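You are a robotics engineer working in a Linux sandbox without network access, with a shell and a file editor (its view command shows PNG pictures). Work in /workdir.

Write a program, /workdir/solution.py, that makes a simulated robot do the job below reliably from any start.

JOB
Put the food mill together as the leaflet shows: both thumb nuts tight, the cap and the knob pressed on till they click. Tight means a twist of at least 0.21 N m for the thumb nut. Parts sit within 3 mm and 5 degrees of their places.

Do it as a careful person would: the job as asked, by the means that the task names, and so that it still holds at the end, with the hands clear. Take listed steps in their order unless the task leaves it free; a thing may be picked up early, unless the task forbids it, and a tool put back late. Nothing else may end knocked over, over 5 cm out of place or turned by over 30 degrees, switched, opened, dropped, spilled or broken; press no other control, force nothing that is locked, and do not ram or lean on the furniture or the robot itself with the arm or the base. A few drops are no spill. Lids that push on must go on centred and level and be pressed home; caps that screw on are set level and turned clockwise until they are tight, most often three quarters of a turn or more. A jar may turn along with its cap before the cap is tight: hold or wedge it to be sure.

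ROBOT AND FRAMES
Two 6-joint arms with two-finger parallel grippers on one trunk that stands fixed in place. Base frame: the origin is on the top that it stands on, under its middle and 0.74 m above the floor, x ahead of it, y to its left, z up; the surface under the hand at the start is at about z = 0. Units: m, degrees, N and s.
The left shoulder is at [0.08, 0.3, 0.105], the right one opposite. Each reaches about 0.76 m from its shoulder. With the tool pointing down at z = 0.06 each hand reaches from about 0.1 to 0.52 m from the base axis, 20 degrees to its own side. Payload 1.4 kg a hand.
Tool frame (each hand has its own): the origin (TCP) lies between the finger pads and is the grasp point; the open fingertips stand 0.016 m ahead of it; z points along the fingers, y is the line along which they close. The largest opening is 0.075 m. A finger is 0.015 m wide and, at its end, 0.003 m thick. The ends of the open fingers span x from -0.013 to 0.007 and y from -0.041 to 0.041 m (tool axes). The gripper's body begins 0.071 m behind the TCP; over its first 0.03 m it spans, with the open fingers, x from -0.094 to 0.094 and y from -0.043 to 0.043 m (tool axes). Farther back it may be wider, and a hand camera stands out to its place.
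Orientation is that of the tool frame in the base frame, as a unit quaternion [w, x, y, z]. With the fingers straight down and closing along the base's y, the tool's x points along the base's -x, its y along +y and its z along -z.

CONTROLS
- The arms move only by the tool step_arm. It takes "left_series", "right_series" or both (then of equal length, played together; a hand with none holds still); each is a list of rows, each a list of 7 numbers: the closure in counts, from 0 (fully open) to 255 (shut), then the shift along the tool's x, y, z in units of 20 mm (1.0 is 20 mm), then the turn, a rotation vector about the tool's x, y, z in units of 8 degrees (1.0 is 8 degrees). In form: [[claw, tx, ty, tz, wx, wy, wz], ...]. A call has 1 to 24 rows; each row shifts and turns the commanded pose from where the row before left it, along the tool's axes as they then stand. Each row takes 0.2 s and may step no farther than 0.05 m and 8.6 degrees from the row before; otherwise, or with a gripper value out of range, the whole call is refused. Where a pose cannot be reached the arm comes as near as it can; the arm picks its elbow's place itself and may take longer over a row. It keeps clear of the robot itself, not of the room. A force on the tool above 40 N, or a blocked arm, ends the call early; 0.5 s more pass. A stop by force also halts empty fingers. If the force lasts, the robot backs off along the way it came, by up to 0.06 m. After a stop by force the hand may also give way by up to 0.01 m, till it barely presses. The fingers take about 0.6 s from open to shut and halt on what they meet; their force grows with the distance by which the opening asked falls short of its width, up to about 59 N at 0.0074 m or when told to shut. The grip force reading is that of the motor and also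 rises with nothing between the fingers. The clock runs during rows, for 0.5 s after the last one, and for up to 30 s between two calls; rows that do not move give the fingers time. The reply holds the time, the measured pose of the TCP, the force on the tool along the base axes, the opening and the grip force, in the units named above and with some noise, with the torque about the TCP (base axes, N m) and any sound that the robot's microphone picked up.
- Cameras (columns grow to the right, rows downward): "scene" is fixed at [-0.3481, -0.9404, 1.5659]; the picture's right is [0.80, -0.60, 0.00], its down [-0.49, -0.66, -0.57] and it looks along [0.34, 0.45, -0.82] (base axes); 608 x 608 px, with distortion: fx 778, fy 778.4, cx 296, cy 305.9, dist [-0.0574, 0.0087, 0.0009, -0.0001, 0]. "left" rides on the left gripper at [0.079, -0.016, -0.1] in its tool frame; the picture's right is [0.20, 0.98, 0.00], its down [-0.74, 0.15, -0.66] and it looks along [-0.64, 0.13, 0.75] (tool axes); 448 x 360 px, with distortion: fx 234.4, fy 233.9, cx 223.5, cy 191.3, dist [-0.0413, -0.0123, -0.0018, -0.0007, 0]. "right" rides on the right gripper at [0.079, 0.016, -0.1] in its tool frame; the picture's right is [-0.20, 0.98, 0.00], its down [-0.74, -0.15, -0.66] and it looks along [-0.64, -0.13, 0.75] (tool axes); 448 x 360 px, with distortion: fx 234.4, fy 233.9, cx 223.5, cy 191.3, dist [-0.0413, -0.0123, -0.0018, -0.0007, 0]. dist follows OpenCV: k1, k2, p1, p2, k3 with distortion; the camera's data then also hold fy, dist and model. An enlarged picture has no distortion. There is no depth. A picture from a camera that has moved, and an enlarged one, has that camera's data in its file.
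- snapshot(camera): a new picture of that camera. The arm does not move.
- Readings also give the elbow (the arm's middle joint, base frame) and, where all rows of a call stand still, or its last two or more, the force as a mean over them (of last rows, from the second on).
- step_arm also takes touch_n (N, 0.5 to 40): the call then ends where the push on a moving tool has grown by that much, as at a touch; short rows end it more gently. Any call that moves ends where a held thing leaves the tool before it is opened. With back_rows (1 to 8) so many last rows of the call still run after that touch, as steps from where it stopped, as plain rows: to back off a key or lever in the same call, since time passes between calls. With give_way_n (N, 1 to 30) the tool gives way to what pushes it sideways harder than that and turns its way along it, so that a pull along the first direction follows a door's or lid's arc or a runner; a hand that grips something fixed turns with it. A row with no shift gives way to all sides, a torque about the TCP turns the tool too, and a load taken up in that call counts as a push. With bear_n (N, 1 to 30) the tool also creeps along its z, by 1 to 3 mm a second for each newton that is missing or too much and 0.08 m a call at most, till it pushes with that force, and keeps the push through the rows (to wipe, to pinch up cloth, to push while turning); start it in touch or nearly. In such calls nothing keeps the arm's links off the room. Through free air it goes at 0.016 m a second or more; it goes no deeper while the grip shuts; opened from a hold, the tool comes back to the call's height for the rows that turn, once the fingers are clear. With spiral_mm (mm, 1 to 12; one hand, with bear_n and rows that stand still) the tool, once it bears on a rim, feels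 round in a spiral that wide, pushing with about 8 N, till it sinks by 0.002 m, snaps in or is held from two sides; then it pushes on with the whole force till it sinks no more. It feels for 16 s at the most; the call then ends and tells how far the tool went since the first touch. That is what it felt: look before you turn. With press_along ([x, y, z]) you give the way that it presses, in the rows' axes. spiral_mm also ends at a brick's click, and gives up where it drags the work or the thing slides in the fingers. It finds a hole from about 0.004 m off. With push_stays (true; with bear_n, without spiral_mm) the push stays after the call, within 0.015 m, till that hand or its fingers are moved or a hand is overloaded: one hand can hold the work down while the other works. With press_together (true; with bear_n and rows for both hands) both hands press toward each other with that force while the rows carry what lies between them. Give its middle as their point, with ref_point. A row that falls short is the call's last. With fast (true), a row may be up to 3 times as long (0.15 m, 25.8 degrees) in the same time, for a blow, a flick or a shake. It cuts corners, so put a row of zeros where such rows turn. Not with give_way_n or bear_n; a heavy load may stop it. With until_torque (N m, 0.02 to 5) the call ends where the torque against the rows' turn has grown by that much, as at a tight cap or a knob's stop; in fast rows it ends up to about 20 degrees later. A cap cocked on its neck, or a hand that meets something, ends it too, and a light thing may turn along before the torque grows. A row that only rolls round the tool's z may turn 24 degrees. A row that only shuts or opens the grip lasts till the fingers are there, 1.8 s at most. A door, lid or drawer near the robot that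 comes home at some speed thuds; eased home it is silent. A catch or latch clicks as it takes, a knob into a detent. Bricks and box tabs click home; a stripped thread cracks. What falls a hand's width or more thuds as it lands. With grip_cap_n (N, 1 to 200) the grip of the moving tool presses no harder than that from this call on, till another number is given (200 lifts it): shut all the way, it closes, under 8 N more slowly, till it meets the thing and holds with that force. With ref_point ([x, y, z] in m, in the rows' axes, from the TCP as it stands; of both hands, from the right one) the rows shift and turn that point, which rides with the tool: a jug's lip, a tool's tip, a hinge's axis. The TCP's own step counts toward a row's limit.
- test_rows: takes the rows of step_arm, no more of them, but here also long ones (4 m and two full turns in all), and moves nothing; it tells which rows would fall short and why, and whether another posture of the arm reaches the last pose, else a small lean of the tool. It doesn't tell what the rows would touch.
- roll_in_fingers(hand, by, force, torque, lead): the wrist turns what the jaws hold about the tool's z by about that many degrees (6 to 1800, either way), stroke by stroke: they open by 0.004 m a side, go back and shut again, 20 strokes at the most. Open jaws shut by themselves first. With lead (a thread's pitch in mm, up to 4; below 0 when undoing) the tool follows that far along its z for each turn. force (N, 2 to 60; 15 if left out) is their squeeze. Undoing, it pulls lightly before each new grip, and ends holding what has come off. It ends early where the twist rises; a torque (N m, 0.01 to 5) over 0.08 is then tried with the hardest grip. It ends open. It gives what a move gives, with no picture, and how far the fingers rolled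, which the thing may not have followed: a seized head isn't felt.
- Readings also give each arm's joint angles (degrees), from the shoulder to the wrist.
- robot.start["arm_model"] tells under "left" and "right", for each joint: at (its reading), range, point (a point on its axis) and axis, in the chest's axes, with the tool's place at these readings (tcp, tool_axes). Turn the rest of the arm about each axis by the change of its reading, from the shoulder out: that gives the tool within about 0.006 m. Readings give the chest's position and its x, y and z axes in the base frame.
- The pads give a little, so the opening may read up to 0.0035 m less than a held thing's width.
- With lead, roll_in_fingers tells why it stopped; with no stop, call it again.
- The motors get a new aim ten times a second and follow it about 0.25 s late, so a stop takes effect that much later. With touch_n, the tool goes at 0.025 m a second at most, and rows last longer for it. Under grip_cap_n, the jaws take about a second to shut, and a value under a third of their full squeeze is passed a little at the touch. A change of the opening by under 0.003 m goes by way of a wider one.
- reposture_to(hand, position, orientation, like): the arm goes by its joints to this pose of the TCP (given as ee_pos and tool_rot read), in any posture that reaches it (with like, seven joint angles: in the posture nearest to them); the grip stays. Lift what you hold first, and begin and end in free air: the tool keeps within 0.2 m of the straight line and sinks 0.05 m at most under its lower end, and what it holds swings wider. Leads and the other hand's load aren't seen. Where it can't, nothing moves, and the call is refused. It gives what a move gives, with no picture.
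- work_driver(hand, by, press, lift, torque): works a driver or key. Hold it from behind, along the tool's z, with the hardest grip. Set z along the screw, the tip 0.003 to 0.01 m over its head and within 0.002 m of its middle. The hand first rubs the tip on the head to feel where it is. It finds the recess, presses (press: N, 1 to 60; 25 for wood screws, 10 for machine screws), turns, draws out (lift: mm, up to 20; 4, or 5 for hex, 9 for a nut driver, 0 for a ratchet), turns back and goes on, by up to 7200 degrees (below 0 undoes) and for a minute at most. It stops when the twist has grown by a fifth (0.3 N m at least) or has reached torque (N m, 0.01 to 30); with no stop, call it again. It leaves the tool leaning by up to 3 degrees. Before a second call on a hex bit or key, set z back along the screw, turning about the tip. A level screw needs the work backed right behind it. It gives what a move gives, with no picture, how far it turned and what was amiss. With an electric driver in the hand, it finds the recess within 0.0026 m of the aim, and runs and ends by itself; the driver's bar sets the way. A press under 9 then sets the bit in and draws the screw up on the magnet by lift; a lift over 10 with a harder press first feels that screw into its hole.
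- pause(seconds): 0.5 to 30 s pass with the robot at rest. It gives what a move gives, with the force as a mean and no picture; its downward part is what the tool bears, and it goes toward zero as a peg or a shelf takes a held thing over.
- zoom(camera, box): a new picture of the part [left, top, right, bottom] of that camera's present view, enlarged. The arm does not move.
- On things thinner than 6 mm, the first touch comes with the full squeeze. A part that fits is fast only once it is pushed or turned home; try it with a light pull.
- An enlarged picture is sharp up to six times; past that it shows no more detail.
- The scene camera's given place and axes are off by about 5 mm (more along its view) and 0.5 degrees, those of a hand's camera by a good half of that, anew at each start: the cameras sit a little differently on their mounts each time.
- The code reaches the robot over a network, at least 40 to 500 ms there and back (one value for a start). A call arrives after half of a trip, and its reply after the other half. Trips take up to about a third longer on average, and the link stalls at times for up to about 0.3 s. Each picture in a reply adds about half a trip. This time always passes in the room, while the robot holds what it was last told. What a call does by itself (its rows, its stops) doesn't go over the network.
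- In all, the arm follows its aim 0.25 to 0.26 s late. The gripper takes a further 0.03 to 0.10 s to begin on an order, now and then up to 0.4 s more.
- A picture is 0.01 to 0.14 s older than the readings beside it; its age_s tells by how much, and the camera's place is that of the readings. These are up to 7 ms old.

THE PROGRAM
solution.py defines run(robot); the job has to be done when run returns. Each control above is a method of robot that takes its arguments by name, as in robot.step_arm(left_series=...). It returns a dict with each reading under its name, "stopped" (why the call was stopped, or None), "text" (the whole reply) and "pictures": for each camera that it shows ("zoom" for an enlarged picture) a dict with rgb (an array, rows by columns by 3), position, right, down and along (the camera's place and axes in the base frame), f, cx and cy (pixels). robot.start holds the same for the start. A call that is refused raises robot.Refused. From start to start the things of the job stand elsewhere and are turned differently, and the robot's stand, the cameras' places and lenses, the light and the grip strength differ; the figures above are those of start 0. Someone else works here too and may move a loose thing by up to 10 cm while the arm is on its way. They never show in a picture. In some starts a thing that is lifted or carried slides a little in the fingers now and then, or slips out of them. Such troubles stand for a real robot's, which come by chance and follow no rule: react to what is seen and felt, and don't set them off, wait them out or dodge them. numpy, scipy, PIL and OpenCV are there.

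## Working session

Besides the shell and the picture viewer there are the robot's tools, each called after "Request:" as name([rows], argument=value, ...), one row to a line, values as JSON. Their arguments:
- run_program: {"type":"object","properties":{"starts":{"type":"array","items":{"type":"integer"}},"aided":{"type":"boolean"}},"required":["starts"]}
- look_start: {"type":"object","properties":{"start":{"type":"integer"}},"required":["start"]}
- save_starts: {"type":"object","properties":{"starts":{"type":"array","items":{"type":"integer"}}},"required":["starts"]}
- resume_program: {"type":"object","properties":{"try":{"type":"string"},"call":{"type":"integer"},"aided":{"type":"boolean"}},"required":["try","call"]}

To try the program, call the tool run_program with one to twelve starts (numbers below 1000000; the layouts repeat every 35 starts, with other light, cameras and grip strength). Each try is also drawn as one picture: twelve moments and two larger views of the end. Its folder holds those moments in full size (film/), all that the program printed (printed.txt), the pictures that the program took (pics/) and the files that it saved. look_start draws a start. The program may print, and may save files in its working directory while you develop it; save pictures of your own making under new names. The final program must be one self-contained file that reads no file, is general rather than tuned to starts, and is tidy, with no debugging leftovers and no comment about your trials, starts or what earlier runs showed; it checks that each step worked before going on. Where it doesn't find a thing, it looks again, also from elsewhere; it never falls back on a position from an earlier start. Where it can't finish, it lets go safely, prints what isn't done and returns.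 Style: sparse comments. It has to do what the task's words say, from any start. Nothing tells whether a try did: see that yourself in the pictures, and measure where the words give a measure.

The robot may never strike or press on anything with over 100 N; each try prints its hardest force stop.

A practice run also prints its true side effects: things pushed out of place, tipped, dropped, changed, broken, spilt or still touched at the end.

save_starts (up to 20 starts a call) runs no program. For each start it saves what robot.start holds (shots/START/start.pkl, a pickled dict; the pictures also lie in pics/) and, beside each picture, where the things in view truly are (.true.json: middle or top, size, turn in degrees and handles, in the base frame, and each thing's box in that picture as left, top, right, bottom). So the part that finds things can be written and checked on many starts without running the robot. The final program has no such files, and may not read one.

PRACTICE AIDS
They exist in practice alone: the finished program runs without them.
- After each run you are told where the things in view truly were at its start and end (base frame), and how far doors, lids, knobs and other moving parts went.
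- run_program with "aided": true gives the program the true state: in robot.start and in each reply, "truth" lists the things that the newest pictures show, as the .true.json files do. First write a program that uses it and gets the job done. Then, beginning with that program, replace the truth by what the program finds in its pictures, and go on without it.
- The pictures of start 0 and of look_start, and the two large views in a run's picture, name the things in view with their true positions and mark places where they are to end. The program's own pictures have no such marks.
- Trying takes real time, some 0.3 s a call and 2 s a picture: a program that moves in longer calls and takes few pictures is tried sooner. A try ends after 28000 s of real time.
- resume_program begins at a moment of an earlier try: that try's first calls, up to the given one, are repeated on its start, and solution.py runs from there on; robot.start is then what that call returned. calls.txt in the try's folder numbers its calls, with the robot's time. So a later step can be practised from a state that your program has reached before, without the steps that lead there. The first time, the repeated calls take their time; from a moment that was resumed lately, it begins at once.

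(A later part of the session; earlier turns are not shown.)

```bash
cd /workdir; cat src/90_job.py
```

```text
# ---------------------------------------------------------------- the job

class Seat:
    """Where a part goes (mm): its place on the host, how far it slides on, how high over the seat it is clear of all."""

    def __init__(self, job, kind, host, x, z, travel, clear, sight):
        self.job, self.kind, self.host_kind, self.place = job, kind, host, shift([x * MM, 0, z * MM])
        self.travel, self.clear, self.sight = travel * MM, clear * MM, sight * MM
        self.turns = {'hopper': HALVES, 'bridge': HALVES, 'paddle': QUARTERS, 'crank': QUARTERS}.get(kind, ROUND)
        self.lean = 2 if kind == 'nut' else 8                                           # degrees, while it enters
        self.wobble = (9 if kind in ('nut', 'crank') else 4.5) * DEG                    # till it is fastened
        self.wiggle = {'hopper': 1.2, 'bridge': 1.2, 'crank': 22}.get(kind, 0) * DEG    # helps it on
        xs = [-ROD_X, ROD_X] if kind in ('hopper', 'bridge') else [0]
        self.mouths = np.array([[x, 0, 56 * (kind == 'hopper')] for x in xs]) * MM

    def host(self):
        return next(b for b in [self.job.foot] + self.job.mounted if b.kind == self.host_kind)

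    def frame(self):
        return self.host().T @ self.place

    def marks(self, T):
        """Where to look at the part in this pose."""
        return move(T, self.mouths + (len(self.mouths) == 1) * SHAPES[self.kind].middle / 2)

    def costs(self):
        """The crank is best set along the bridge, which then bears it when the knob is pressed on."""
        return 15.0 * (self.kind == 'crank') * abs(each(self.frame(), self.turns)[:, :3, 0] @ self.job.foot.T[:3, 1])


# In the leaflet's order. The knob goes before the cap, which the crank could lever off while the knob is pressed on.
STEPS = [('tube', 'foot', -ROD_X, 28.5, 124.7, 140, 55), ('tube', 'foot', ROD_X, 28.5, 124.7, 140, 55),
         ('bowl', 'foot', 0, 29.2, 9, 31, 125), ('hopper', 'foot', 0, 68.7, 28.5, 45, 55),
         ('sieve', 'hopper', 0, 3, 12, 70, 95), ('paddle', 'sieve', 0, 3, 20.5, 68, 95),
         ('bush', 'paddle', 0, 25.3, 62, 74, 55), ('bridge', 'foot', 0, 127.2, 26, 46, 55),
         ('nut', 'foot', -ROD_X, 137.4, 15.8, 31, 45), ('nut', 'foot', ROD_X, 137.4, 15.8, 31, 45),
         ('crank', 'paddle', 0, 65, 22.4, 35, 75), ('knob', 'crank', 62.4, 10.9, 20, 33, 50),
         ('cap', 'paddle', 0, 76, 11.4, 26, 45)]
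NUT_PLAY = 8 * MM       # a nut drops freely to this height over its seat; there the thread begins


class Job(Hands):
    home = None         # where the scene camera last saw the foot

    def find_stack(self):
        """Fits the stack to the scene camera's picture, in case it has been pushed or moved."""
        stack, others = self.stack(), self.standing() + [self.held(arm) for arm in self.loads]
        self.home = self.foot.T if self.home is None else self.home
        carry(stack, self.home @ inv(self.foot.T))
        view, fits = self.zoom(None, self.foot.middle, 0.24), []
        for widely in (False, True) if view and Outline(view, self.foot, others).share > 0.25 else ():
            if widely:
                poses, shifts = self.home @ turn(2, degrees(-60, 61, 2.5)), lattice(0.12, 3 * MM)
                score = votes(view, FOOT, poses, shifts, 3 * MM, view.mask(view.obstacles(())))
                m, k = np.unravel_index(score.argmax(), score.shape)
                carry(stack, shift(shifts[k]) @ poses[m] @ inv(self.foot.T))
            level = loose(stack, self.foot.middle, [3, 3, 0.01], [0.01, 0.01, 2])
            fits.append((agreement(align([(view, b) for b in stack], [level], (5, 3, 1.5), others)) - 0.15 * widely, self.foot.T))
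            if fits[-1][0] > 0.55:
                break
        fit, T = max(fits + [(0.4, self.home)], key=lambda found: found[0])
        log('stack', [round(f, 2) for f, _ in fits], (T - self.home)[:2, 3] / MM, rotvec(T @ inv(self.home))[2] / DEG)  # DEV
        if norm((T - self.home)[:3, 3]) > 5 * MM:
            carry(stack, self.home @ inv(self.foot.T))
            self.unseen = np.where(self.shadow(stack), self.floor, self.unseen)
        carry(stack, T @ inv(self.foot.T))
        self.home = T

    def watch(self, arm, seat, scatter=0.0):
        """Brings this arm's camera to where it has the seat in view, from another side than the working hand's."""
        worker, marks = self.other(arm), seat.marks(seat.frame() @ rise(seat.travel))
        point = marks.mean(0) + UP * max(0.12 - marks[0, 2], 0) * (seat.kind != 'bowl')
        space = Space(stamp(self.heights(), [self.held(a) for a in self.loads]), arm, worker)
        q, cameras = self.outlooks(arm, space, point, 0.24, 0.62, 0.13)
        rays, own = cameras[:, :3, 3] - point, (worker.tool() @ worker.lens)[:3, 3] - point
        slope = 45 if seat.kind in ('sieve', 'paddle', 'bowl') else 68
        costs = (4 * norm(rays, axis=1) + 2 * abs(angle(rays, UP) - slope * DEG) - np.sin(angle(rays, own))
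                 + 40 * np.maximum(0.07 - space.from_robot(q), 0) + 0.4 * travel_time(arm, q)
                 + scatter * (angle(rays, (arm.tool() @ arm.lens)[:3, 3] - point) < 20 * DEG))
        order = np.argsort(costs)[:30]
        blocked = [1 - np.mean([self.open_to(cameras[k], mark, 0.015, arm) for mark in marks]) for k in order]
        any(self.go(arm, q[k], space) for k in order[np.argsort(costs[order] + 3 * np.array(blocked))][:4])

    def measure(self, arm, part, seat):
        """Fits part and stack, as this arm has them, to enlarged pictures from all cameras. Gives how well the part fits."""
        mark(self, 'measure', arm, part, seat)  # DEV
        stack, marks, others = self.stack(), seat.marks(part.T), self.standing([part]) + [part]
        own, *foreign = [list(filter(None, [self.zoom(eye, spot, seat.sight) for spot in marks]))
                         for eye in (arm, self.other(arm), None)]
        own += [self.snap(arm)] if not own or part.mesh.radius > 0.06 else []
        foreign = list(filter(None, foreign))
        views, holding, before = sum(foreign, own), arm in self.loads, part.T
        carry(stack + [part] * (not holding), best_step(stack, own, others, lattice(7 * MM, 0.75 * MM), MM))
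        for group in foreign:
            carry(group, self.foot.T @ inv(self.home))
            shifts = lattice((6 if group[0].arm else 3) * MM, 0.75 * MM) @ group[0].T[:3, :3].T
            step = best_step(stack, group, others, shifts, MM)
            carry(group, inv(step))
        if holding:
            freedoms = [self.find_in_hand(arm, part, views, others)]
        else:
            tilts = part.T @ leaning(np.arange(4) * min(6, 0.3 / part.mesh.radius), min(6, 0.3 / part.mesh.radius)) @ inv(part.T)
            shifts = lattice(6 * MM, 1.2 * MM, np.arange(-2, 11) * 1.2 * MM)
            find_spin(part, views, 24)
            carry([part], best_step([part], views, others, shifts, 1.4 * MM, tilts))
            find_spin(part, views, 24)
            freedoms = [loose([part], part.T[:3, 3], 2, 2)]
        freedoms += [loose(group, group[0].T[:3, 3], 1.5, 0.3) for group in foreign]
        freedoms.append(loose(stack, np.mean(marks, 0), [2, 2, 1], [0.15, 0.15, 1]))
        if seat.host() is not self.foot:
            if seat.kind in ('crank', 'knob'):
                find_spin(seat.host(), views, 24)
            freedoms.append(loose([seat.host()], seat.host().T[:3, 3], [0.5, 0.5, 0.3], [1, 1, 6]))
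        outlines = align([(v, b) for v in views for b in stack + [part]], freedoms, (3, 1.8, 1), others, count=150)
        fit, backdrop = (agreement([o for o in outlines if (o.body is part) == wanted]) for wanted in (True, False))
        log('measure', part.kind, [len(g) for g in [own] + foreign], float(fit), float(backdrop), 'moved', (part.T - before)[:3, 3] / MM, rotvec(inv(arm.tool()) @ part.T @ inv(before) @ arm.tool()) / DEG, 'st', np.round((self.foot.T - self.home)[:3, 3] / MM, 1))  # DEV
        keep_fit(views, stack + [part], others, 'measure')  # DEV
        if holding:
            if backdrop < 0.3 or fit < 0.22:
                raise Trouble(f'the {part.kind} or the mill is not where it should be')
            self.loads[arm].T = inv(arm.tool()) @ part.T
        return fit

    def course(self, arm, seat, twist, heights, nudges=np.eye(4)):
        """The postures in which the held part is at these heights over its seat."""
        poses = seat.frame() @ rise(np.atleast_1d(heights)) @ nudges @ twist
        hinges = poses[:, :3, 0] if seat.kind == 'bridge' else None
        q, _ = arm.lean(poses @ inv(self.loads[arm].T), move(poses, seat.mouths.mean(0)), 25, hinges)
        if np.isnan(q).any():
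            raise Trouble(f'the seat of the {seat.kind} is out of reach')
        return q

    def offset(self, seat, part):
        """How far the part's holes are beside their axes at most, and how high they are over the seat."""
        P = move(inv(seat.frame()) @ part.T, seat.mouths)
        return min(norm((P - seat.mouths * way)[:, :2], axis=1).max() for way in (1, -1)), (P - seat.mouths)[:, 2]

    def height(self, arm, seat):
        return self.offset(seat, self.held(arm))[1].max()

    def slide(self, arm, seat, twist, height, pace=0.15):
        now = self.offset(seat, self.held(arm))[1].mean()
        arm.glide(self.course(arm, seat, twist, np.linspace(now, height, int(abs(now - height) / (4 * MM)) + 2)[1:]), pace)
        return self.height(arm, seat)

    def hover(self, arm, seat, twist):
        self.find_stack()
        if not self.go(arm, self.course(arm, seat, twist, seat.clear)[0]):
            raise Trouble(f'there is no free way to the seat of the {seat.kind}')
        self.watch(self.other(arm), seat)
        self.measure(arm, self.held(arm), seat)
        self.slide(arm, seat, twist, seat.travel + 4 * MM, 0.25)
        checkpoint(self, 'hover_' + seat.kind, arm, seat, twist)  # DEV

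    def line_up(self, arm, seat, twist):
        """Brings the held part just over its guide."""
        error = 0.0
        for attempt in range(4):
            self.measure(arm, self.held(arm), seat)
            beside, heights = self.offset(seat, self.held(arm))
            if heights.min() < seat.travel + MM and max(beside, error) > 2.5 * MM:
                self.lift(arm, seat.travel + 6 * MM - heights.min())
            tool = arm.tool(self.course(arm, seat, twist, seat.travel + 3 * MM)[0])
            error = arm.settle(tool, move(self.loads[arm].T, seat.mouths), 0.6 * MM, 2.5 * MM, 4)
            log('line up', beside / MM, (heights - seat.travel) / MM, 'settled', error / MM)  # DEV
            if beside < 4 * MM and error < (1.5 + attempt / 2) * MM:
                return
        raise Trouble(f'the {seat.kind} cannot be lined up with its seat')

    def rub(self, arm, seat, twist, height, reach):
        """Bears lightly on the held part and draws it to and fro across its guide; gives its height."""
        phase = np.linspace(0, 1, 24)
        across = turn(2, np.pi * (phase + 2 * rng.random()))[:, :3, 0] * reach * np.sin(7 * np.pi * phase)[:, None]
        nudges = shift(across) @ turn(2, seat.wiggle * np.sin(4 * np.pi * phase))
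        arm.trace(self.course(arm, seat, twist, height - 5 * MM, nudges))
        log('rubbed', height / MM, self.height(arm, seat) / MM, self.offset(seat, self.held(arm))[0] / MM, arm.force)  # DEV
        return self.height(arm, seat)

    def descend(self, arm, seat, twist, bottom):
        """Slides the held part down its guide and rubs it free where it catches; gives the height that it gets to."""
        height, rubs = seat.travel, 0
        while rubs < (3 if height > bottom + 4.5 * MM else 1):
            goal = max(height - max(8 * MM, 0.8 * (seat.travel - height)), bottom - 4 * MM)
            height = self.slide(arm, seat, twist, goal, 0.08 if height > seat.travel - 4 * MM else 0.15)
            log('slid', goal / MM, height / MM, self.offset(seat, self.held(arm))[0] / MM, arm.force)  # DEV
            if height > max(goal + 4.5 * MM, bottom + 2 * MM):
                caught, height = height, self.rub(arm, seat, twist, height, (4 + 1.5 * rubs) * MM)
                rubs = 0 if height < caught - 2.5 * MM else rubs + 1
            if height < bottom + 2 * MM:
                break
        return height

    def lower(self, arm, seat, twist, bottom=0.0):
        for attempt in range(3):
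            self.line_up(arm, seat, twist)
            height = self.descend(arm, seat, twist, bottom)
            if height > bottom + 3 * MM or seat.kind == 'nut':
                self.measure(arm, self.held(arm), seat)
                height = self.height(arm, seat)
                log('reached', height / MM)  # DEV
            if height < bottom + 3.5 * MM:
                return
            self.slide(arm, seat, twist, seat.travel + 4 * MM, 0.2)
            self.watch(self.other(arm), seat, 2)
        raise Trouble(f'the {seat.kind} does not go down onto its seat')

    def clicked(self):
        return bool(self.sounds) and self.sounds[-1] != 'pop'

    def press_on(self, arm, seat, twist):
        self.sounds.clear()
        self.lower(arm, seat, twist, seat.travel - 8 * MM)
        for depth in np.arange(5, 36, 6) * MM:
            if not self.clicked():
                height = self.slide(arm, seat, twist, -depth, 0.12)
                log('pressed', depth / MM, height / MM, arm.force)  # DEV
        arm.relax()
        if not self.clicked():
            raise Trouble(f'the {seat.kind} does not click home')

    def seated(self, arm, seat, part, bottom=0.0):
        """Looks, if in doubt also from another side, whether the part is down on its seat."""
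        for attempt in range(2):
            if attempt:
                self.watch(self.other(arm), seat, 2)
            fit = self.measure(arm, part, seat)
            beside, heights = self.offset(seat, part)
            tilt = angle(part.T[:3, 2], self.foot.T[:3, 2])
            log('seated?', seat.kind, float(fit), beside / MM, heights / MM, float(tilt / DEG))  # DEV
            if fit > 0.3 and beside < 4 * MM and abs(heights - bottom).max() < 3 * MM + bottom / 4 and tilt < seat.wobble:
                return True
        return False

    def insert(self, arm, seat, twist):
        """Sets the held part on its seat and lets go of it. Gives the part if it is well seated."""
        self.hover(arm, seat, twist)
        pressed, bottom = seat.kind in ('cap', 'knob'), NUT_PLAY * (seat.kind == 'nut')
        if pressed:
            self.press_on(arm, seat, twist)
        else:
            self.lower(arm, seat, twist, bottom)
        part = self.let_go(arm)
        if not (self.clicked() if pressed else self.seated(arm, seat, part, bottom)):
            raise Trouble(f'the {seat.kind} is not well seated')
        if part.kind not in UNROUND:
            part.T = part.T @ turn(2, np.arctan2(*(self.foot.T[:3, 0] @ part.T[:3, 1::-1])))
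        self.mounted.append(part)
        return part

    def drop_load(self, arm, seat):
        """Notes where a part that left the fingers is likely to be, and draws the hand away."""
        part = self.held(arm)
        del self.loads[arm]
        self.last_seen[part.kind] = part.middle
        mark(self, 'drop_load', arm, part)  # DEV
        arm.grip(part.grip.opening)
        self.lift(arm, max(self.clearance(part), 0.03))
        beside, heights = self.offset(seat, part) if seat else (1, None)
        ground = self.floor.ravel()[cells(part.middle)]
        carry([part], rise(-heights.mean() if beside < 0.012 else ground - move(part.T, part.mesh.points)[:, 2].min()))
        self.parts.append(part)

    def recover(self, seat, twist, keep):
        """Draws the hands away from the mill. A part that is still held is kept or laid aside."""
        for arm in list(self.loads):
            try:
                if not self.loads[arm].grip.holds(arm.width):
                    raise Slip
                if twist is not None:
                    beside, heights = self.offset(seat, self.held(arm))
                    if beside < 0.04 and heights.min() < seat.clear - 3 * MM:
                        self.lift(arm, seat.clear - heights.min())
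                self.park(self.other(arm))
                if keep:
                    self.park(arm)
                else:
                    self.lay_aside(arm)
            except Slip:
                self.drop_load(arm, seat)

    def mount(self, seat):
        """Fetches a part and sets it on its seat, by way of a rest if it has to be gripped anew."""
        part, twist, troubles, upset, fresh, self.shunned = None, None, 0, False, True, []
        for attempt in range(14):
            try:
                if upset:
                    self.recover(seat, twist, fresh and twist is not None)
                upset, fresh = False, not self.loads
                if fresh:
                    twist = None
                    part = self.locate(seat.kind, lambda b: norm(b.middle - seat.frame()[:3, 3]) - self.on_stack(b))
                    if part is None:
                        break
                    plan = self.plan(part, seat, troubles / 2)
                    self.pick(plan, part)
                    if not plan.final:
                        self.put_down(plan.arm, plan.goal)
                        continue
                    twist = plan.goal
                return self.insert(plan.arm, seat, twist)
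            except Trouble as trouble:
                log('TROUBLE', trouble)  # DEV
                upset, troubles = True, troubles + 1
        self.recover(seat, twist, False)
        raise Trouble(f'the {seat.kind} ' + ('could not be put on' if part else 'is not to be found'))

    def stroke(self, arm, seat, nut):
        """The longest run of postures in which this hand turns clockwise about the nut."""
        space, runs = Space(self.heights([nut]), arm, self.other(arm), self.other(arm).parked), [(0, np.zeros((0, 6)))]
        for pitch in (0, -6, 6, -12, -18):
            grasp = rise(0.012) @ DOWN @ turn(1, pitch * DEG) @ rise(-0.011)
            q = arm.solve(seat.frame() @ turn(2, degrees(360, -361, -7.5)) @ grasp)
            ok = arm.leeway(q) > 3
            ok[ok] = space.clear(q[ok], 2 * MM, 0.05, under=0) & (space.from_robot(q[ok]) > 0.015)
            runs += [(b - a - abs(pitch) / 2, q[a:b]) for a, b in np.flatnonzero(np.diff(np.r_[0, ok, 0])).reshape(-1, 2)]
        return max(runs, key=lambda run: run[0])[1]

    def grip_nut(self, arm, path, at, force):
        """Opens, goes back to this posture of the stroke and grips."""
        arm.grip(0.05)
        arm.anchor()
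        now = abs(path - arm.q).max(1).argmin()
        if now != at:
            arm.glide(path[np.linspace(now, at, abs(now - at) + 1).astype(int)[1:]], 2.7, fast=True)
        arm.settle(arm.tool(path[at]), sideways=1.5 * MM, height=2 * MM, tries=1 + (force > 20))
        arm.grip(0, grip_cap_n=force)
        if not GRIPS['nut'].holds(arm.width):
            raise Trouble('the fingers missed the nut')

    def tighten(self, arm, seat, path):
        """Turns on in small steps with a hard grip, till the wrist's lag and its torque both show a firm twist."""
        self.grip_nut(arm, path, len(path) // 3, 200)
        start, axis = arm.tool(), seat.frame()
        for turned in degrees(3, 31, 2.5):
            arm.trace(np.array([arm.solve(spin(-turned * axis[:3, 2], axis[:3, 3]) @ start)] * 3))
            lag = abs(arm.aim - arm.reading)[5]
            log('tighten', turned / DEG, lag / DEG, arm.moment[2], true('nut'))  # DEV
            if lag > 3.5 * DEG and arm.moment[2] > 0.5 or lag > 4.8 * DEG:
                arm.relax()
                return True
        return False

    def screw_down(self, seat, nut):
        """Runs the nut down stroke by stroke and tightens it."""
        for attempt in range(4):
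            self.find_stack()
            arm = max(self.arms, key=lambda a: len(self.stroke(a, seat, nut)) - 10 * norm((a.base - nut.middle)[:2]))
            try:
                path, tight = self.stroke(arm, seat, nut), False
                if len(path) < 6:
                    raise Trouble('no hand can turn the nut')
                self.park(self.other(arm))
                arm.grip(0.05)
                self.approach(arm, arm.tool(path[len(path) // 2]), 'nut')
                self.measure(arm, nut, seat)
                path = max(self.stroke(arm, seat, nut), path[:6], key=len)
                log('stroke', arm.name, len(path))  # DEV
                self.follow(arm, arm.tool(path[len(path) // 2]) @ rise(-np.linspace(0.035, 0, 5)))
                for _ in range(420 // len(path)):
                    self.grip_nut(arm, path, 0, 15)
                    reply = arm.glide(path[1:], 2.7, fast=True, until_torque=0.15)
                    log('turned', np.round((inv(seat.frame()) @ arm.tool())[:3, 3] / MM, 1), arm.moment[2], true('nut'))  # DEV
                    tight = reply['stopped'] and self.tighten(arm, seat, path)
                    if tight:
                        break
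            except Trouble as trouble:
                log('TROUBLE', trouble)  # DEV
            arm.grip(0.05, grip_cap_n=200)
            self.back_off(arm)
            if tight:
                carry([nut], seat.frame() @ rise(MM) @ inv(nut.T))
                if self.seated(arm, seat, nut):
                    return
        raise Trouble('a thumb nut is not tight')

    def hardship(self, part, obstacles):
        """The least cost of taking the part if these bodies stood there too."""
        parts, self.parts, self.squeeze, self.shunned = self.parts, self.parts + obstacles, part.middle, []
        cost = self.takes(part, GRIPS[part.kind], self.spaces(part)).min()
        self.parts, self.squeeze = parts, None
        return cost

    def make_room(self):
        """Moves the small parts that the mill would shut in as it grows."""
        mill = [Body(SHAPES[kind], self.foot.T @ shift([x * MM, 0, z * MM])) for kind, host, x, z, *_ in STEPS if host == 'foot']
        for part in [b for b in self.parts if b.kind in ('bush', 'nut', 'knob', 'cap')]:
            later = self.hardship(part, mill)
            log('later', part.kind, float(later), float(self.hardship(part, [])))  # DEV
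            if later > 12 and norm((part.middle - self.foot.middle)[:2]) < 0.2:
                try:
                    if self.inspect(part)[0]:
                        plan = self.plan(part, None, 0)
                        self.pick(plan, part)
                        self.put_down(plan.arm, plan.goal)
                except Trouble as trouble:
                    log('TROUBLE', trouble)  # DEV
                    self.recover(None, None, False)

    def assemble(self):
        self.get_bearings()
        log('parts', *[f'{b.kind}{b.middle}' for b in self.parts])  # DEV
        checkpoint(self, 'step_')  # DEV
        self.make_room()
        for step in STEPS:
            self.do(Seat(self, *step))

    def do(self, seat):
        checkpoint(self, f'step{len(self.mounted)}')  # DEV
        log('=== step', len(self.mounted), seat.kind)  # DEV
        part = self.mount(seat)
        if seat.kind == 'nut':
            self.screw_down(seat, part)
        log('TRUE', true(seat.kind))  # DEV

    def stand_clear(self):
        """Lays down whatever is held and draws both arms back."""
        for arm in self.arms:
            for action in ([self.lay_aside] if arm in self.loads else []) + [self.park]:
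                try:
                    action(arm)
                except Trouble as trouble:
                    print(f'While standing clear: {trouble}.')


def run(robot):
    robot = Tape(robot)  # DEV
    job = Job(robot)
    try:
        job.assemble()
    except (Trouble, robot.Refused) as trouble:
        left = [step[0] for step in STEPS[len(job.mounted):]]
        print(f'Not done: {trouble}. Parts still to be put on: {", ".join(left) or "none"}.')
        log('GAVE UP', trouble)  # DEV
    except Exception:  # DEV
        import traceback; log(traceback.format_exc()); print('FAILED')  # DEV
    else:
        print('The food mill is put together.')
    job.stand_clear()
    log('END')  # DEV
```

```bash
cd /workdir; cat src/40_arm.py; cat src/85_hands.py
```

```text
# ---------------------------------------------------------------- arms

LOW = np.array([-148, -88, 2, -88, -88, -118]) * DEG
HIGH = np.array([148, 118, 175, 88, 88, 118]) * DEG
BAND = np.array([0.3, 0.45, 0.5, 0.5, 0.4, 0.4]) * DEG      # by how much friction makes the joints trail
DOWN = turn(1, np.pi)
ZEROED = np.array([0, 25, 76, 79, 0, 0]) * DEG              # the posture in which the read position is about right
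DOUBT = np.r_[np.array([0.7, 0.9, 1.1, 2, 2, 2.7]) * DEG, [3.5 * MM] * 3]
OPENING = 0.075
# Links as rods (mm): the frame that carries one, its ends, its radius.
LIMBS = [(0, (0, 0, -100), (0, 0, -50), 33), (0, (21, -1, -2), (21, 1, -2), 43), (1, (0, 0, 30), (0, 0, 264), 38),
         (2, (0, 0, 0), (45, 0, 50), 48), (2, (45, 0, 55), (245, 0, 60), 34), (3, (48, 0, -74), (-8, 0, -74), 36),
         (3, (0, 0, 0), (0, 0, -40), 38)]
MAST = [((0, 0, -20), (0, 0, 15), 48), ((0, 0, 15), (-5, 0, 65), 38), ((0, 0, 50), (-135, 0, 520), 22)]
LINKS = [Mesh(*[rod(a, b, r, ends=r / 2) for frame, a, b, r in LIMBS if frame == k]) for k in range(4)]


def to_segment(P, a, b):
    t = np.clip(((P - a) * (b - a)).sum(-1) / ((b - a) ** 2).sum(-1), 0, 1)
    return norm(P - a - t[..., None] * (b - a), axis=-1)


class Arm:
    """One arm. q are its true joint angles: the readings plus the calibrated offsets."""

    def __init__(self, robot, name, report):
        self.robot, self.name, self.report = robot, name, report
        self.side = 1 if name == 'left' else -1
        start = robot.start
        joints = start['arm_model'][name]['point']
        self.base = np.round(np.add(start['chest position'], [*joints[0][:2], joints[1][2]]), 3)
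        self.errors, self.offset, self.drift = np.zeros(9), np.zeros(6), np.zeros(3)
        self.claw, self.hands, self.parked = 0, {}, np.array([self.side * 25, -38, 112, 80, 0, 0]) * DEG
        self.read(start)
        self.aim, self.adrift = self.reading.copy(), True
        self.given_lens = inv(self.chain(self.reading)[-1]) @ camera_pose(start['pictures'][name])
        self.lens = self.given_lens.copy()

    def chain(self, q):
        """The frames of column, upper arm, forearm, wrist and tool."""
        column = shift(self.base + self.drift) @ turn(2, q[..., 0])
        upper = column @ shift([0.02, 0, 0]) @ turn(1, q[..., 1])
        fore = upper @ rise(0.264) @ turn(1, q[..., 2] - np.pi / 2)
        wrist = fore @ shift([0.245, 0, 0.06]) @ turn(1, q[..., 3] - np.pi / 2)
        tool = wrist @ rise(-0.074) @ turn(0, -q[..., 4]) @ turn(2, -q[..., 5]) @ shift([-0.044, 0, -0.1663]) @ DOWN
        return column, upper, fore, wrist, tool

    def tool(self, q=None):
        return self.chain(self.q if q is None else q)[-1]

    def solve(self, T):
        """Joint angles for tool poses; NaN where out of reach."""
        x, y, z = np.moveaxis(move(T, [-0.044, 0, -0.1663]) - self.base - self.drift, -1, 0)
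        swing = np.arctan2(y, x)
        M = turn(2, -swing) @ T @ DOWN
        pitch = np.arctan2(M[..., 0, 2], M[..., 2, 2])
        u, v, fore = np.hypot(x, y) - 0.02 + 0.074 * np.sin(pitch), z + 0.074 * np.cos(pitch), np.hypot(0.245, 0.06)
        cosine = (u * u + v * v - 0.264 ** 2 - fore ** 2) / (2 * 0.264 * fore)
        bend = np.arccos(np.where(abs(cosine) < 1, cosine, np.nan))
        shoulder = np.arctan2(u, v) - np.arctan2(fore * np.sin(bend), 0.264 + fore * np.cos(bend))
        elbow = bend + np.arctan2(0.06, 0.245)
        return np.stack([swing, shoulder, elbow, pitch + np.pi - shoulder - elbow,
                         np.arcsin(np.clip(M[..., 1, 2], -1, 1)), np.arctan2(-M[..., 1, 0], M[..., 1, 1])], -1)

    def leeway(self, q):
        """Degrees to the nearest joint limit. The wrist has to stay ahead of the column, too."""
        q = q - self.offset
        upper, fore, wrist = np.moveaxis(np.cumsum(q[..., 1:4], -1), -1, 0)
        ahead = 0.264 * np.sin(upper) + 0.245 * np.sin(fore) - 0.06 * np.cos(fore) + 0.074 * np.sin(wrist)
        return np.nan_to_num(np.minimum(np.minimum(q - LOW, HIGH - q).min(-1), 4 * (ahead - 0.02)) / DEG, nan=-90)

    def lean(self, T, pivots, most, hinges=None):
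        """Joint angles for tool poses that lean outward about the pivots as little as they must, and that lean."""
        axes = np.cross(unit((T[:, :3, 3] - self.base) * [1, 1, 0]), UP)
        if hinges is not None:
            axes = hinges * np.where((hinges * axes).sum(1) < 0, -1, 1)[:, None]
        q, leans, k = np.full((len(T), 6), np.nan), np.full(len(T), np.inf), np.arange(len(T))
        for lean in np.arange(0, most + 0.1, 2 if len(T) > 60 else 0.5):
            if len(k):
                R = Rotation.from_rotvec(lean * DEG * axes[k]).as_matrix()
                found = self.solve(shift(pivots[k]) @ pose(R, 0 * pivots[k]) @ shift(-pivots[k]) @ T[k])
                good = self.leeway(found) > 0.8
                q[k[good]], leans[k[good]], k = found[good], lean, k[~good]
        return q, leans

    def sway(self, q):
        """The twist that each of the arm's errors gives the tool."""
        nudges = 1e-5 * np.eye(6)
        steps = self.tool(q + nudges) @ inv(self.tool(q))
        back = (self.tool(ZEROED + nudges) - self.tool(ZEROED))[:, :3, 3]
        return np.c_[np.c_[steps[:, :3, 3] - back, rotvec(steps)].T / 1e-5, np.eye(6, 3)]

    def correct(self, errors):
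        """errors: the joints' offsets, and the tool's shift in the zeroed posture."""
        self.errors, self.offset = errors, errors[:6]
        self.drift = errors[6:] - (self.tool(ZEROED + self.offset) - self.tool(ZEROED))[:3, 3]

    def hand(self, width=None):
        mm = int(round((self.width if width is None else width) / MM))
        if mm not in self.hands:
            self.hands[mm] = gripper(mm, self.side)
        return self.hands[mm]

    def bodies(self):
        return [Body(mesh, T) for mesh, T in zip(LINKS + [self.hand()], self.chain(self.q))]

    def limbs(self, q):
        frames = self.chain(q)
        return [(move(frames[k], np.multiply(a, MM)), move(frames[k], np.multiply(b, MM)), r * MM) for k, a, b, r in LIMBS]

    def pedestal(self):
        """The rod around the arm's foot plate that the robot's own guard keeps the hands out of."""
        return (*(self.base + self.drift + np.array([[5, -74, -62], [5, 74, -62]]) * MM), 33 * MM)

    def balls(self, q, width=OPENING):
        """Spheres that cover the hand at this opening: centres and radii."""
        y = width / MM / 2
        half = np.array([[-4, max(y + 16.5, 32), -64, 16], [-73, 39, -67, 36], [-4, y + 4.5, -27, 17], [0, y - 0.5, 10, 12]])
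        spots = np.vstack([[80, -20 * self.side, -109, 21], [40, -10 * self.side, -112, 12], [-40, 0, -117, 38],
                           [-44, 0, -166, 40], half, half * [1, -1, 1, 1]]) * MM
        return move(self.tool(q), spots[:, :3]), spots[:, 3]

    @property
    def q(self):
        return self.reading + self.offset

    def read(self, reply):
        name, sign = self.name, -self.side
        j = reply[name + '_joint angles']
        q = np.array([sign * j[0], j[1], j[3], j[4], sign * (j[5] - 90), sign * j[6]]) * DEG
        self.reading = self.solve(pose(self.chain(q)[-1][:3, :3], reply[name + '_ee_pos'] + self.drift))
        if not abs(self.reading - q).max() < DEG:
            self.reading = q
        self.width = max(reply[name + '_gripper_width'], 0.0)
        self.force, self.moment = np.array(reply[name + '_ft_force']), np.array(reply[name + '_moment'])

    def call(self, control, **args):
        reply = getattr(self.robot, control)(**args)
        self.report(reply)
        return reply

    def series(self, aims):
        poses = self.chain(np.vstack([self.aim, aims]))[-1]
        steps = inv(poses[:-1]) @ poses[1:]
        rows = np.c_[steps[:, :3, 3] / 0.02, rotvec(steps) / (8 * DEG)].tolist()
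        return {self.name + '_series': [[self.claw, *row] for row in rows]}

    def allows(self, path):
        """Whether the robot's own guard lets the arm through these postures."""
        try:
            return 'short' not in self.robot.test_rows(**self.series(path - self.offset))['text']
        except self.robot.Refused:
            return True

    def send(self, aims, **options):
        """Plays joint aims (as read) as rows."""
        for first in range(0, len(aims), 24):
            reply = self.call('step_arm', **self.series(aims[first:first + 24]), **options)
            self.aim = aims[first:first + 24][-1]
            if reply['stopped'] or 'out of reach' in reply['text']:
                self.aim, self.adrift = self.reading.copy(), True
                break
        if 'left the tool' in (reply['stopped'] or ''):
            raise Slip(f'the {self.name} hand lost what it held')
        return reply

    def trace(self, path, **options):
        """One row for each of these joint angles, leading each joint by its friction."""
        last, lead, aims = self.reading, self.aim - self.reading, []
        for q in path - self.offset:
            lead = np.clip(lead + 2.0 * (q - last), np.minimum(lead, -BAND), np.maximum(lead, BAND))
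            lead = lead if len(path) < 3 else (lead + np.clip(lead, -BAND, BAND)) / 2
            aims.append(np.clip(q + lead, LOW + 0.2 * DEG, HIGH - 0.2 * DEG))
            last = q
        return self.send(np.array(aims), **options)

    def glide(self, path, pace=1.0, **options):
        """Goes smoothly from where the arm is through these joint angles."""
        corners = np.vstack([self.q, path])
        at = np.linspace(0, len(corners) - 1, 8 * len(corners) + 40)
        dense = np.transpose([np.interp(at, range(len(corners)), joint) for joint in corners.T])
        poses = self.tool(dense)
        effort = np.max([norm(np.diff(poses[:, :3, 3], axis=0), axis=1) / 0.04, abs(np.diff(dense, axis=0)).max(1) / (7 * DEG),
                         norm(rotvec(inv(poses[:-1]) @ poses[1:]), axis=1) / (6.8 * DEG)], axis=0)
        done = np.r_[0, np.cumsum(effort + 1e-9)]
        count = int(np.ceil(done[-1] / pace))
        strides = np.r_[0.2, 0.55, np.ones(count - 1), 0.6, 0.3, 0.1] if count > 1 else np.ones(2)
        marks = np.cumsum(strides) / strides.sum() * done[-1]
        return self.trace(np.transpose([np.interp(marks, done, joint) for joint in dense.T]), **options)

    def straight(self, T, pace=0.3, **options):
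        path = self.solve(between(self.tool(), T, np.linspace(0, 1, 9)[1:]))
        if np.isnan(path).any():
            raise Trouble('a pose is out of reach')
        return self.glide(path, pace, **options)

    def settle(self, T, points=((0, 0, 0),), sideways=0.8 * MM, height=1.5 * MM, tries=6):
        """Corrects till these points of the tool are as near to their places as asked."""
        for attempt in range(tries + 1):
            off = move(T, points) - move(self.tool(), points)
            error = norm(off[:, :2], axis=1).max()
            if attempt == tries or error < sideways * (1 + 0.12 * attempt) and abs(off[:, 2]).max() < height:
                return error
            self.straight(T)

    def relax(self):
        """In touch: takes the push off."""
        for _ in range(2):
            if (abs(self.aim - self.reading) > 1.5 * BAND).any():
                self.send(np.linspace(self.aim, self.reading, 4)[1:])

    def anchor(self):
        """In free air: makes the robot's commanded pose known again."""
        if self.adrift:
            q, sign = np.clip(self.reading, LOW + DEG, HIGH - DEG), -self.side
            T, j = self.chain(q)[-1], q / DEG
            self.call('reposture_to', hand=self.name, position=(T[:3, 3] - self.drift).tolist(),
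                      orientation=np.roll(Rotation.from_matrix(T[:3, :3]).as_quat(), 1).tolist(),
                      like=[sign * j[0], j[1], 0.0, j[2], j[3], sign * j[4] + 90, sign * j[5]])
            self.aim, self.adrift = q, False

    def grip(self, width, **options):
        self.claw = int(round(255 * (1 - np.clip(width / OPENING, 0, 1))))
        return self.send(np.array([self.aim] * 2), **options)


# ---------------------------------------------------------------- picking up and putting down

STANDS = 0.01       # the height of the stands on which bridge and crank lie ready


def travel_time(arm, q):
    return abs((q - arm.q) * [1.5, 1, 1, 1, 1, 0.7]).max(-1)


Plan = namedtuple('Plan', 'cost arm start grip grasp goal final')


class Hands(Survey):
    """Takes parts up and puts them down."""

    def __init__(self, robot):
        super().__init__(robot)
        self.mounted, self.origin, self.last_seen, self.shunned = [], None, {}, []

    def stack(self):
        return [self.foot] + self.mounted

    def on_stack(self, part):
        x, y, z = abs(move(inv(self.foot.T), part.middle))
        return x < 0.125 and y < 0.08 and z > FOOT_TOP * MM

    def close_ups(self, point, radius, count=2, slope=40):
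        """Whole and enlarged views of a place, from so many sides."""
        wholes, zooms = [], []
        for arm in sorted(self.arms, key=lambda arm: abs(norm((point - arm.base)[:2]) - 0.15)):
            if len(zooms) < count and arm not in self.loads and self.park(self.other(arm)):
                space = self.space(arm)
                q, cameras = self.outlooks(arm, space, point, 0.15 + radius, 0.34 + radius, radius + 0.02)
                rays = cameras[:, :3, 3] - point
                costs = travel_time(arm, q) + 5 * norm(rays, axis=1) + 2 * abs(angle(rays, UP) - slope * DEG)
                for _ in range(min(len(q), count + 3)):
                    crowded = sum(6 * np.maximum(slope * DEG - angle(rays, v.T[:3, 3] - point), 0) for v in zooms)
                    k = (costs + crowded).argmin()
                    costs[k] += 100
                    if len(zooms) < count and self.go(arm, q[k], space):
                        wholes.append(self.tint(self.snap(arm)))
                        zooms += [self.tint(view) for view in [self.zoom(arm, point, radius + 0.025)] if view]
        return wholes, zooms

    def register(self, views):
        """Shifts each camera till the mill is where it sees it."""
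        for view in views:
            shifts = lattice(6 * MM, 0.75 * MM) @ view.T[:3, :3].T
            carry([view], inv(best_step(self.stack(), [view], self.standing(), shifts, MM)))

    def set_on_ground(self, part, views):
        """Depth is what the pictures tell least well; the ground under the part tells it better."""
        up, dots = UP * np.sign(part.T[2, 2]), part.mesh.dots(4 * MM)
        if angle(part.T[:3, 2], up) < 5 * DEG:
            carry([part], spin(np.cross(part.T[:3, 2], up), part.middle))
        P = move(part.T, dots)
        gaps = np.array([(P[:, 2] - edge(self.floor, np.ones((5, 5))).ravel()[cells(P)]).min() for edge in (cv2.dilate, cv2.erode)])
        gap = np.clip(0, *(gaps - STANDS * (part.kind in ('bridge', 'crank') and gaps[0] > 4 * MM)))
        ray = np.mean([unit(view.T[:3, 3] - part.middle) for view in views], axis=0)
        log('ground', gaps / MM) if abs(gap) > 3 * MM else None  # DEV
< truncated lines 289-362 >
...)
            done += 1
            log('searched', kind, look.__name__, len(views), self.missing())  # DEV
        return None

    def spaces(self, part):
        return [Space(self.heights([part]), arm, self.other(arm), self.other(arm).parked) for arm in self.arms]

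    def resting_places(self, part, space):
        """Free places on level ground, the handiest first."""
        points = part.mesh.points
        base = norm(points[points[:, 2] < 2 * MM, :2] - part.mesh.middle[:2], axis=1).max()
        free = (space.heights < self.floor + MM) & ((self.unseen < self.floor + MM) | self.shadow([part]))
        room = sum(cv2.distanceTransform(np.uint8(free & (abs(self.floor - z) < MM)), cv2.DIST_L2, 5) * CELL
                   for z in (0, BOARD_TOP * MM))
        fits = np.argwhere(room[::5, ::5] > min(base, 0.05) + 0.014) * 5
        spots = np.c_[CORNER + CELL * fits, self.floor[tuple(fits.T)]]
        reach = np.array([norm(spots[:, :2] - arm.base[:2], axis=1) for arm in self.arms])
        costs = (abs(reach - 0.3).sum(0) + 0.4 * norm(spots - part.middle, axis=1) + (reach.min(0) < 0.17)
                 - 4 * np.minimum(room[tuple(fits.T)] - base, 0.04)
                 + 0.2 * (abs(move(inv(self.foot.T), spots)[:, :2]) < [0.18, 0.13]).all(1))
        chosen = []
        for spot in spots[np.argsort(costs)]:
            if len(chosen) < 8 and all(norm(spot - other) > 0.06 for other in chosen):
                chosen.append(spot)
        return chosen

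    def drops(self, grip, spot, space):
        """Per yaw and tip: the pose in which to let go of a part at this place. Also the tips, and which poses are free."""
        mesh, tips = SHAPES[grip.kind], np.outer(np.arange(0, RIGHTING[grip.kind] + 1, 9), [1, -1]).ravel()[1:]
        tips = tips if grip.kind in ('bowl', 'hopper') else np.r_[tips, 90, -90, 180]
        poses = shift(spot) @ each(ROUND, turn(grip.hinge, tips * DEG)) @ shift(-mesh.middle)
        poses = rise(spot[2] - move(poses, mesh.points)[..., 2].min(1)) @ poses
        return poses, np.tile(abs(tips), len(ROUND)), space.over(poses, mesh.dots(7 * MM), 6 * MM) > -MM

    def takes(self, part, grip, spaces):
        """Per arm, equivalent pose and grasp: the cost of taking the part. Grasps like those that failed cost more."""
        starts, bold = equivalents(part), spaces if self.squeeze is None else self.spaces(part)
        costs = np.array([rate(b, grip, starts, self.clearance(part), 12, b is not s and s) for b, s in zip(bold, spaces)])
        for arm, tool in self.shunned:
            apart = norm(rotvec(inv(tool) @ each(starts, grip.grasps)), axis=1).reshape(len(starts), -1)
            costs[self.arms.index(arm)] += 5 * np.maximum(1 - apart / (40 * DEG), 0)
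        return costs + grip.costs

    def cheapest(self, part, grip, takes, gives, goals, final):
        total = takes.min(1) + gives.min(1)
        a, n = np.unravel_index(total.argmin(), total.shape)
        start, goal = equivalents(part)[takes[a, :, n].argmin()], goals[gives[a, :, n].argmin()]
        return Plan(total[a, n] if final else 0.6 * total[a, n] + 5, self.arms[a], start, grip, grip.grasps[n], goal, final)

    def transfers(self, part, grip, spaces, gives):
        """Plans to set the part down where it can be gripped anew. gives: per arm and grasp, the cost of seating it."""
        main, takes, plans = GRIPS[part.kind], self.takes(part, grip, spaces), []
        usable = takes.min((0, 1)) < takes.min() + 12
        folds = (SYMMETRIES[part.kind][:, 2, 2] > 0).sum()
        for spot in self.resting_places(part, spaces[0]) if usable.any() else []:
            poses, tips, free = self.drops(grip, spot, spaces[0])
            onward = np.array([rate(space, main, poses[tips == 0]) for space in spaces]) + main.costs + gives[:, None]
            onward = np.tile(onward.min((0, 2)).reshape(folds, -1).min(0), folds).repeat(len(tips) // len(ROUND))
            extra = np.where(tips < 90, onward + tips / 6, 15 + tips / 6 + 20 * (part.T[2, 2] > -0.3))
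            k = free & np.isfinite(extra)
            if k.any():
                puts = np.array([rate(space, grip.only(usable), poses[k]) for space in spaces]) + extra[k, None]
                plans.append(self.cheapest(part, grip.only(usable), takes[..., usable], puts, poses[k], False))
                if plans[-1].cost < 0.6 * takes.min() + 12:
                    break
        return plans

    def plan(self, part, seat, scatter):
        """How to take the part, and whether it goes to its seat or first to a rest. Without a seat, it goes to a rest."""
        mark(self, 'plan', part, seat, scatter)  # DEV
        main, self.squeeze = GRIPS[part.kind], None
        spaces, gives, plans = self.spaces(part), np.tile(main.seat_costs, (2, 1, 1)), []
        takes = self.takes(part, main, spaces)
        if takes.min() > 8 or scatter > 1:
            self.squeeze = part.middle
            takes = self.takes(part, main, spaces)
        if seat:
            gives = gives + [rate(s, main, each(seat.frame(), seat.turns), seat.travel, seat.lean) for s in spaces]
            gives += seat.costs()[:, None] + scatter * rng.random(gives.shape)
            plans.append(self.cheapest(part, main, takes, gives, seat.turns, True))
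            log('direct', part.kind, float(plans[0].cost), plans[0].arm.name, float(takes.min()), float(gives.min()))  # DEV
        for grip in [main] + [grip for grip in MAKESHIFTS if grip.kind == part.kind]:
            if all(plan.cost > (12 if grip is main else 17) for plan in plans):
                plans += self.transfers(part, grip, spaces, gives.min(1))
        if not any(np.isfinite(plan.cost) for plan in plans):
            raise Trouble(f'there is no way to grasp the {part.kind}')
        plan = min(plans, key=lambda plan: plan.cost)
        log('plan', part.kind, float(plan.cost), plan.arm.name, plan.final, 'pitch', float(angle(plan.grasp[:3, 2], -UP) / DEG), plan.grip.costs is not main.costs, self.squeeze)  # DEV
        return plan

    def clearance(self, part):
        """How far the part has to be raised before it can be moved sideways."""
        if not self.on_stack(part):
            return 0.012
        P = move(part.T, part.mesh.dots(4 * MM))
        return max((cv2.dilate(stamp(self.floor, self.stack()), np.ones((9, 9))).ravel()[cells(P)] - P[:, 2]).max(), 0) + 0.012

    def follow(self, arm, tools, pivots=None, hinge=None, pace=0.3, **options):
        """Goes through these tool poses, leaning outward where the arm has to."""
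        hinges = None if hinge is None else np.tile(hinge, (len(tools), 1))
        q, _ = arm.lean(tools, tools[:, :3, 3] if pivots is None else pivots, 30, hinges)
        if np.isnan(q).any():
            raise Trouble('a pose is out of reach')
        return arm.glide(q, pace, **options)

    def back_off(self, arm, distance=0.045):
        self.follow(arm, arm.tool() @ rise(-np.linspace(0, distance, 6)[1:]), pace=0.4)

    def lift(self, arm, height):
        self.follow(arm, rise(np.linspace(0, height, 9)[1:]) @ arm.tool(), pace=0.35)

    def opening(self, arm, part, tool):
        """As wide as there is room to open the fingers around the part."""
        space = self.space(arm, [part])
        for width in np.linspace(part.grip.opening, part.grip.narrow, 4):
            if space.over(rise(2 * MM)[None] @ tool, arm.hand(width).dots(9 * MM), 2 * MM)[0] > 0:
                break
        return width

    def take_away(self, part):
        """Notes that the ground is bare where the part lay, but for the stands that some lie on."""
        under = self.shadow([part])
        self.unseen[under] = np.minimum(self.unseen, self.floor + STANDS * (part.kind in ('bridge', 'crank')))[under]
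        self.parts.remove(part)

    def approach(self, arm, tool, what):
        """Brings the hand to a little behind this pose."""
        behind = tool @ rise(-0.045)
        q, lean = arm.lean(behind[None], behind[None, :3, 3], 22)
        if not np.isfinite(lean[0]) or not self.go(arm, q[0]):
            raise Trouble(f'there is no free way to the {what}')

    def own_view(self, arm, part):
        return part.mesh.radius < 0.06 and self.zoom(arm, part.middle, part.mesh.radius + 0.02) or self.snap(arm)

    def pick(self, plan, part):
        arm, grasp, others = plan.arm, plan.grasp, self.standing([part])
        part.T, part.grip = plan.start, plan.grip
        self.shunned.append((arm, part.T @ grasp))
        self.park(self.other(arm))
        arm.grip(self.opening(arm, part, part.T @ grasp))
        self.approach(arm, part.T @ grasp, part.kind)
        view, before = self.tint(self.own_view(arm, part)), part.T
        carry([part], best_step([part], [view], others, lattice(7 * MM, MM), 1.3 * MM))
        freedoms = [loose([part], part.middle, [2, 2, 0.3], [0.1, 0.1, 1.5]), depth_free(view, part.middle)]
        align([(view, part)], freedoms, (2.5, 1.2), others)
        likeness = self.likeness(part, [view], others)
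        log('pregrasp', part.kind, float(likeness), (part.T - before)[:3, 3] / MM, freedoms[1].x / MM)  # DEV
        keep_fit([view], [part], others, 'pregrasp')  # DEV
        if likeness < 0.28:
            part.T = before
            raise Trouble(f'the {part.kind} is no longer where it was')
        tool = part.T @ grasp
        way = np.linspace(arm.q, arm.solve(tool), 4)[1:]
        if np.isnan(way).any() or self.space(arm).from_robot(way).min() < 0.045 and not arm.allows(way):
            raise Trouble(f'the arm cannot get at the {part.kind} this way')
        self.follow(arm, tool @ rise(-np.linspace(0.035, 0.008, 4)))
        arm.settle(tool @ rise(-0.008), sideways=1.5 * MM, height=3 * MM, tries=1)
        arm.settle(tool, sideways=MM, height=0.9 * MM, tries=3)
        log('at grasp', (arm.tool() - tool)[:3, 3] / MM, arm.force)  # DEV
        if norm((arm.tool() - tool)[:3, 3]) > 4 * MM:
            self.back_off(arm)
            raise Trouble(f'the fingers are blocked at the {part.kind}')
        arm.grip(0, grip_cap_n=200)
        log('gripped', arm.width / MM, (arm.tool() - tool)[:3, 3] / MM)  # DEV
        if not part.grip.holds(arm.width):
            arm.grip(self.opening(arm, part, tool))
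            self.back_off(arm)
            raise Trouble(f'the fingers missed the {part.kind}')
        height, self.origin = self.clearance(part), self.origin if self.on_stack(part) else part.T
        self.take_away(part)
        self.last_seen.pop(part.kind, None)
        # The jaws centre the part and square it; it can only be off in the plane of the pads.
        off = inv(arm.tool()) @ tool
        hold = shift(off[:3, 3] * [1, 0, 1]) @ turn(1, rotvec(off)[1]) @ inv(grasp)
        self.loads[arm] = Body(part.mesh, hold, part.kind, part.grip)
        self.lift(arm, height)
        if height < 0.03:
            self.back_off(arm, 0.025)
        self.check_hold(arm)

    def held(self, arm):
        load = self.loads[arm]
        return Body(load.mesh, arm.tool() @ load.T, load.kind, load.grip)

    def let_go(self, arm):
        """Opens the fingers and draws them back; gives the part."""
        part = self.held(arm)
        arm.relax()
        arm.grip(self.opening(arm, part, arm.tool()))
        del self.loads[arm]
        self.parts.append(part)
        self.back_off(arm)
        return part

    def find_in_hand(self, arm, part, views, others):
        """Finds how the part has slid and tipped between the pads; gives the freedom that it has there."""
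        if not part.grip.holds(arm.width):
            raise Slip(f'the {part.kind} has slipped out of the fingers')
        pivot, axes, thin = arm.tool()[:3, 3], arm.tool()[:3, :3], part.grip.width < 5 * MM
        tips = degrees(-27, 28, 3) if part.mesh.radius < 0.06 else degrees(-12, 12.1, 1)
        before, found = part.T, []

        def freedom():
            return loose([part], pivot, [2, 1 + thin, 2], [1 + 2 * thin, 3, 1 + 2 * thin], axes)

        for reach, step, wider, caution in ((8, 1, 1, 1), (28, 2, 1.6, 0.15)):
            part.T, shifts = before, lattice(reach * MM, step * MM, [-MM, 0, MM]) @ axes[:, [0, 2, 1]].T
            motions = np.array([spin(wider * tip * axes[:, 1], pivot) for tip in tips])
            carry([part], best_step([part], views, others, shifts, (0.6 + 0.7 * step) * MM, motions, caution))
            find_spin(part, views, 24 * (part.kind != 'crank'))
            fit = agreement(align([(view, part) for view in views], [freedom()], (3, 1.5), others, count=100))
            found.append((fit - 0.08 * bool(found), part.T))
            if fit > 0.7:
                break
        log('  held', [round(f, 2) for f, _ in found]) if len(found) > 1 else None  # DEV
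        part.T = max(found, key=lambda f: f[0])[1]
        return freedom()

    def check_hold(self, arm):
        mark(self, 'check_hold', arm)  # DEV
        part, others = self.held(arm), self.standing()
        if part.grip.askew and part.grip.holds(arm.width):
            return
        view, before = self.own_view(arm, part), part.T
        freedoms = [self.find_in_hand(arm, part, [view], others), depth_free(view, part.middle)]
        fit = agreement(align([(view, part)], freedoms, (1.8, 1), others, count=150))
        log('in hand', part.kind, float(fit), 'moved', (part.T - before)[:3, 3] / MM, rotvec(inv(arm.tool()) @ part.T @ inv(before) @ arm.tool()) / DEG, freedoms[1].x / MM)  # DEV
        keep_fit([view], [part], others, 'hand')  # DEV
        if fit > 0.35:
            self.loads[arm].T = inv(arm.tool()) @ part.T

    def put_down(self, arm, goal):
        load = self.loads[arm]
        above = rise(0.03) @ goal @ inv(load.T)
        q, lean = arm.lean(above[None], above[None, :3, 3], 20)
        if not np.isfinite(lean[0]) or not self.go(arm, q[0]):
            raise Trouble(f'there is no free way to put the {load.kind} down')
        self.check_hold(arm)
        self.follow(arm, rise(np.linspace(0.02, 0.005, 3)) @ goal @ inv(load.T))
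        arm.settle(goal @ inv(load.T), sideways=3 * MM, height=MM, tries=3)
        self.let_go(arm)

    def lay_aside(self, arm):
        """Puts the held part back where it lay, or else in a free place."""
        part, space, goals, costs = self.held(arm), self.space(arm), [self.origin[None]], [[0]]
        for rank, spot in enumerate(self.resting_places(part, space)):
            poses, tips, free = self.drops(part.grip, spot, space)
            goals, costs = goals + [poses[free]], costs + [1 + 10 * rank + tips[free]]
        goals = np.vstack(goals)[np.argsort(np.concatenate(costs))]
        q = arm.solve(goals @ inv(self.loads[arm].T))
        for goal in goals[space.clear(q, 2 * MM, under=-2 * MM)][:6]:
            try:
                return self.put_down(arm, goal)
            except Slip:
                raise
            except Trouble:
                if arm not in self.loads:
                    return
        raise Trouble(f'there is no place to put the {part.kind} down')
```

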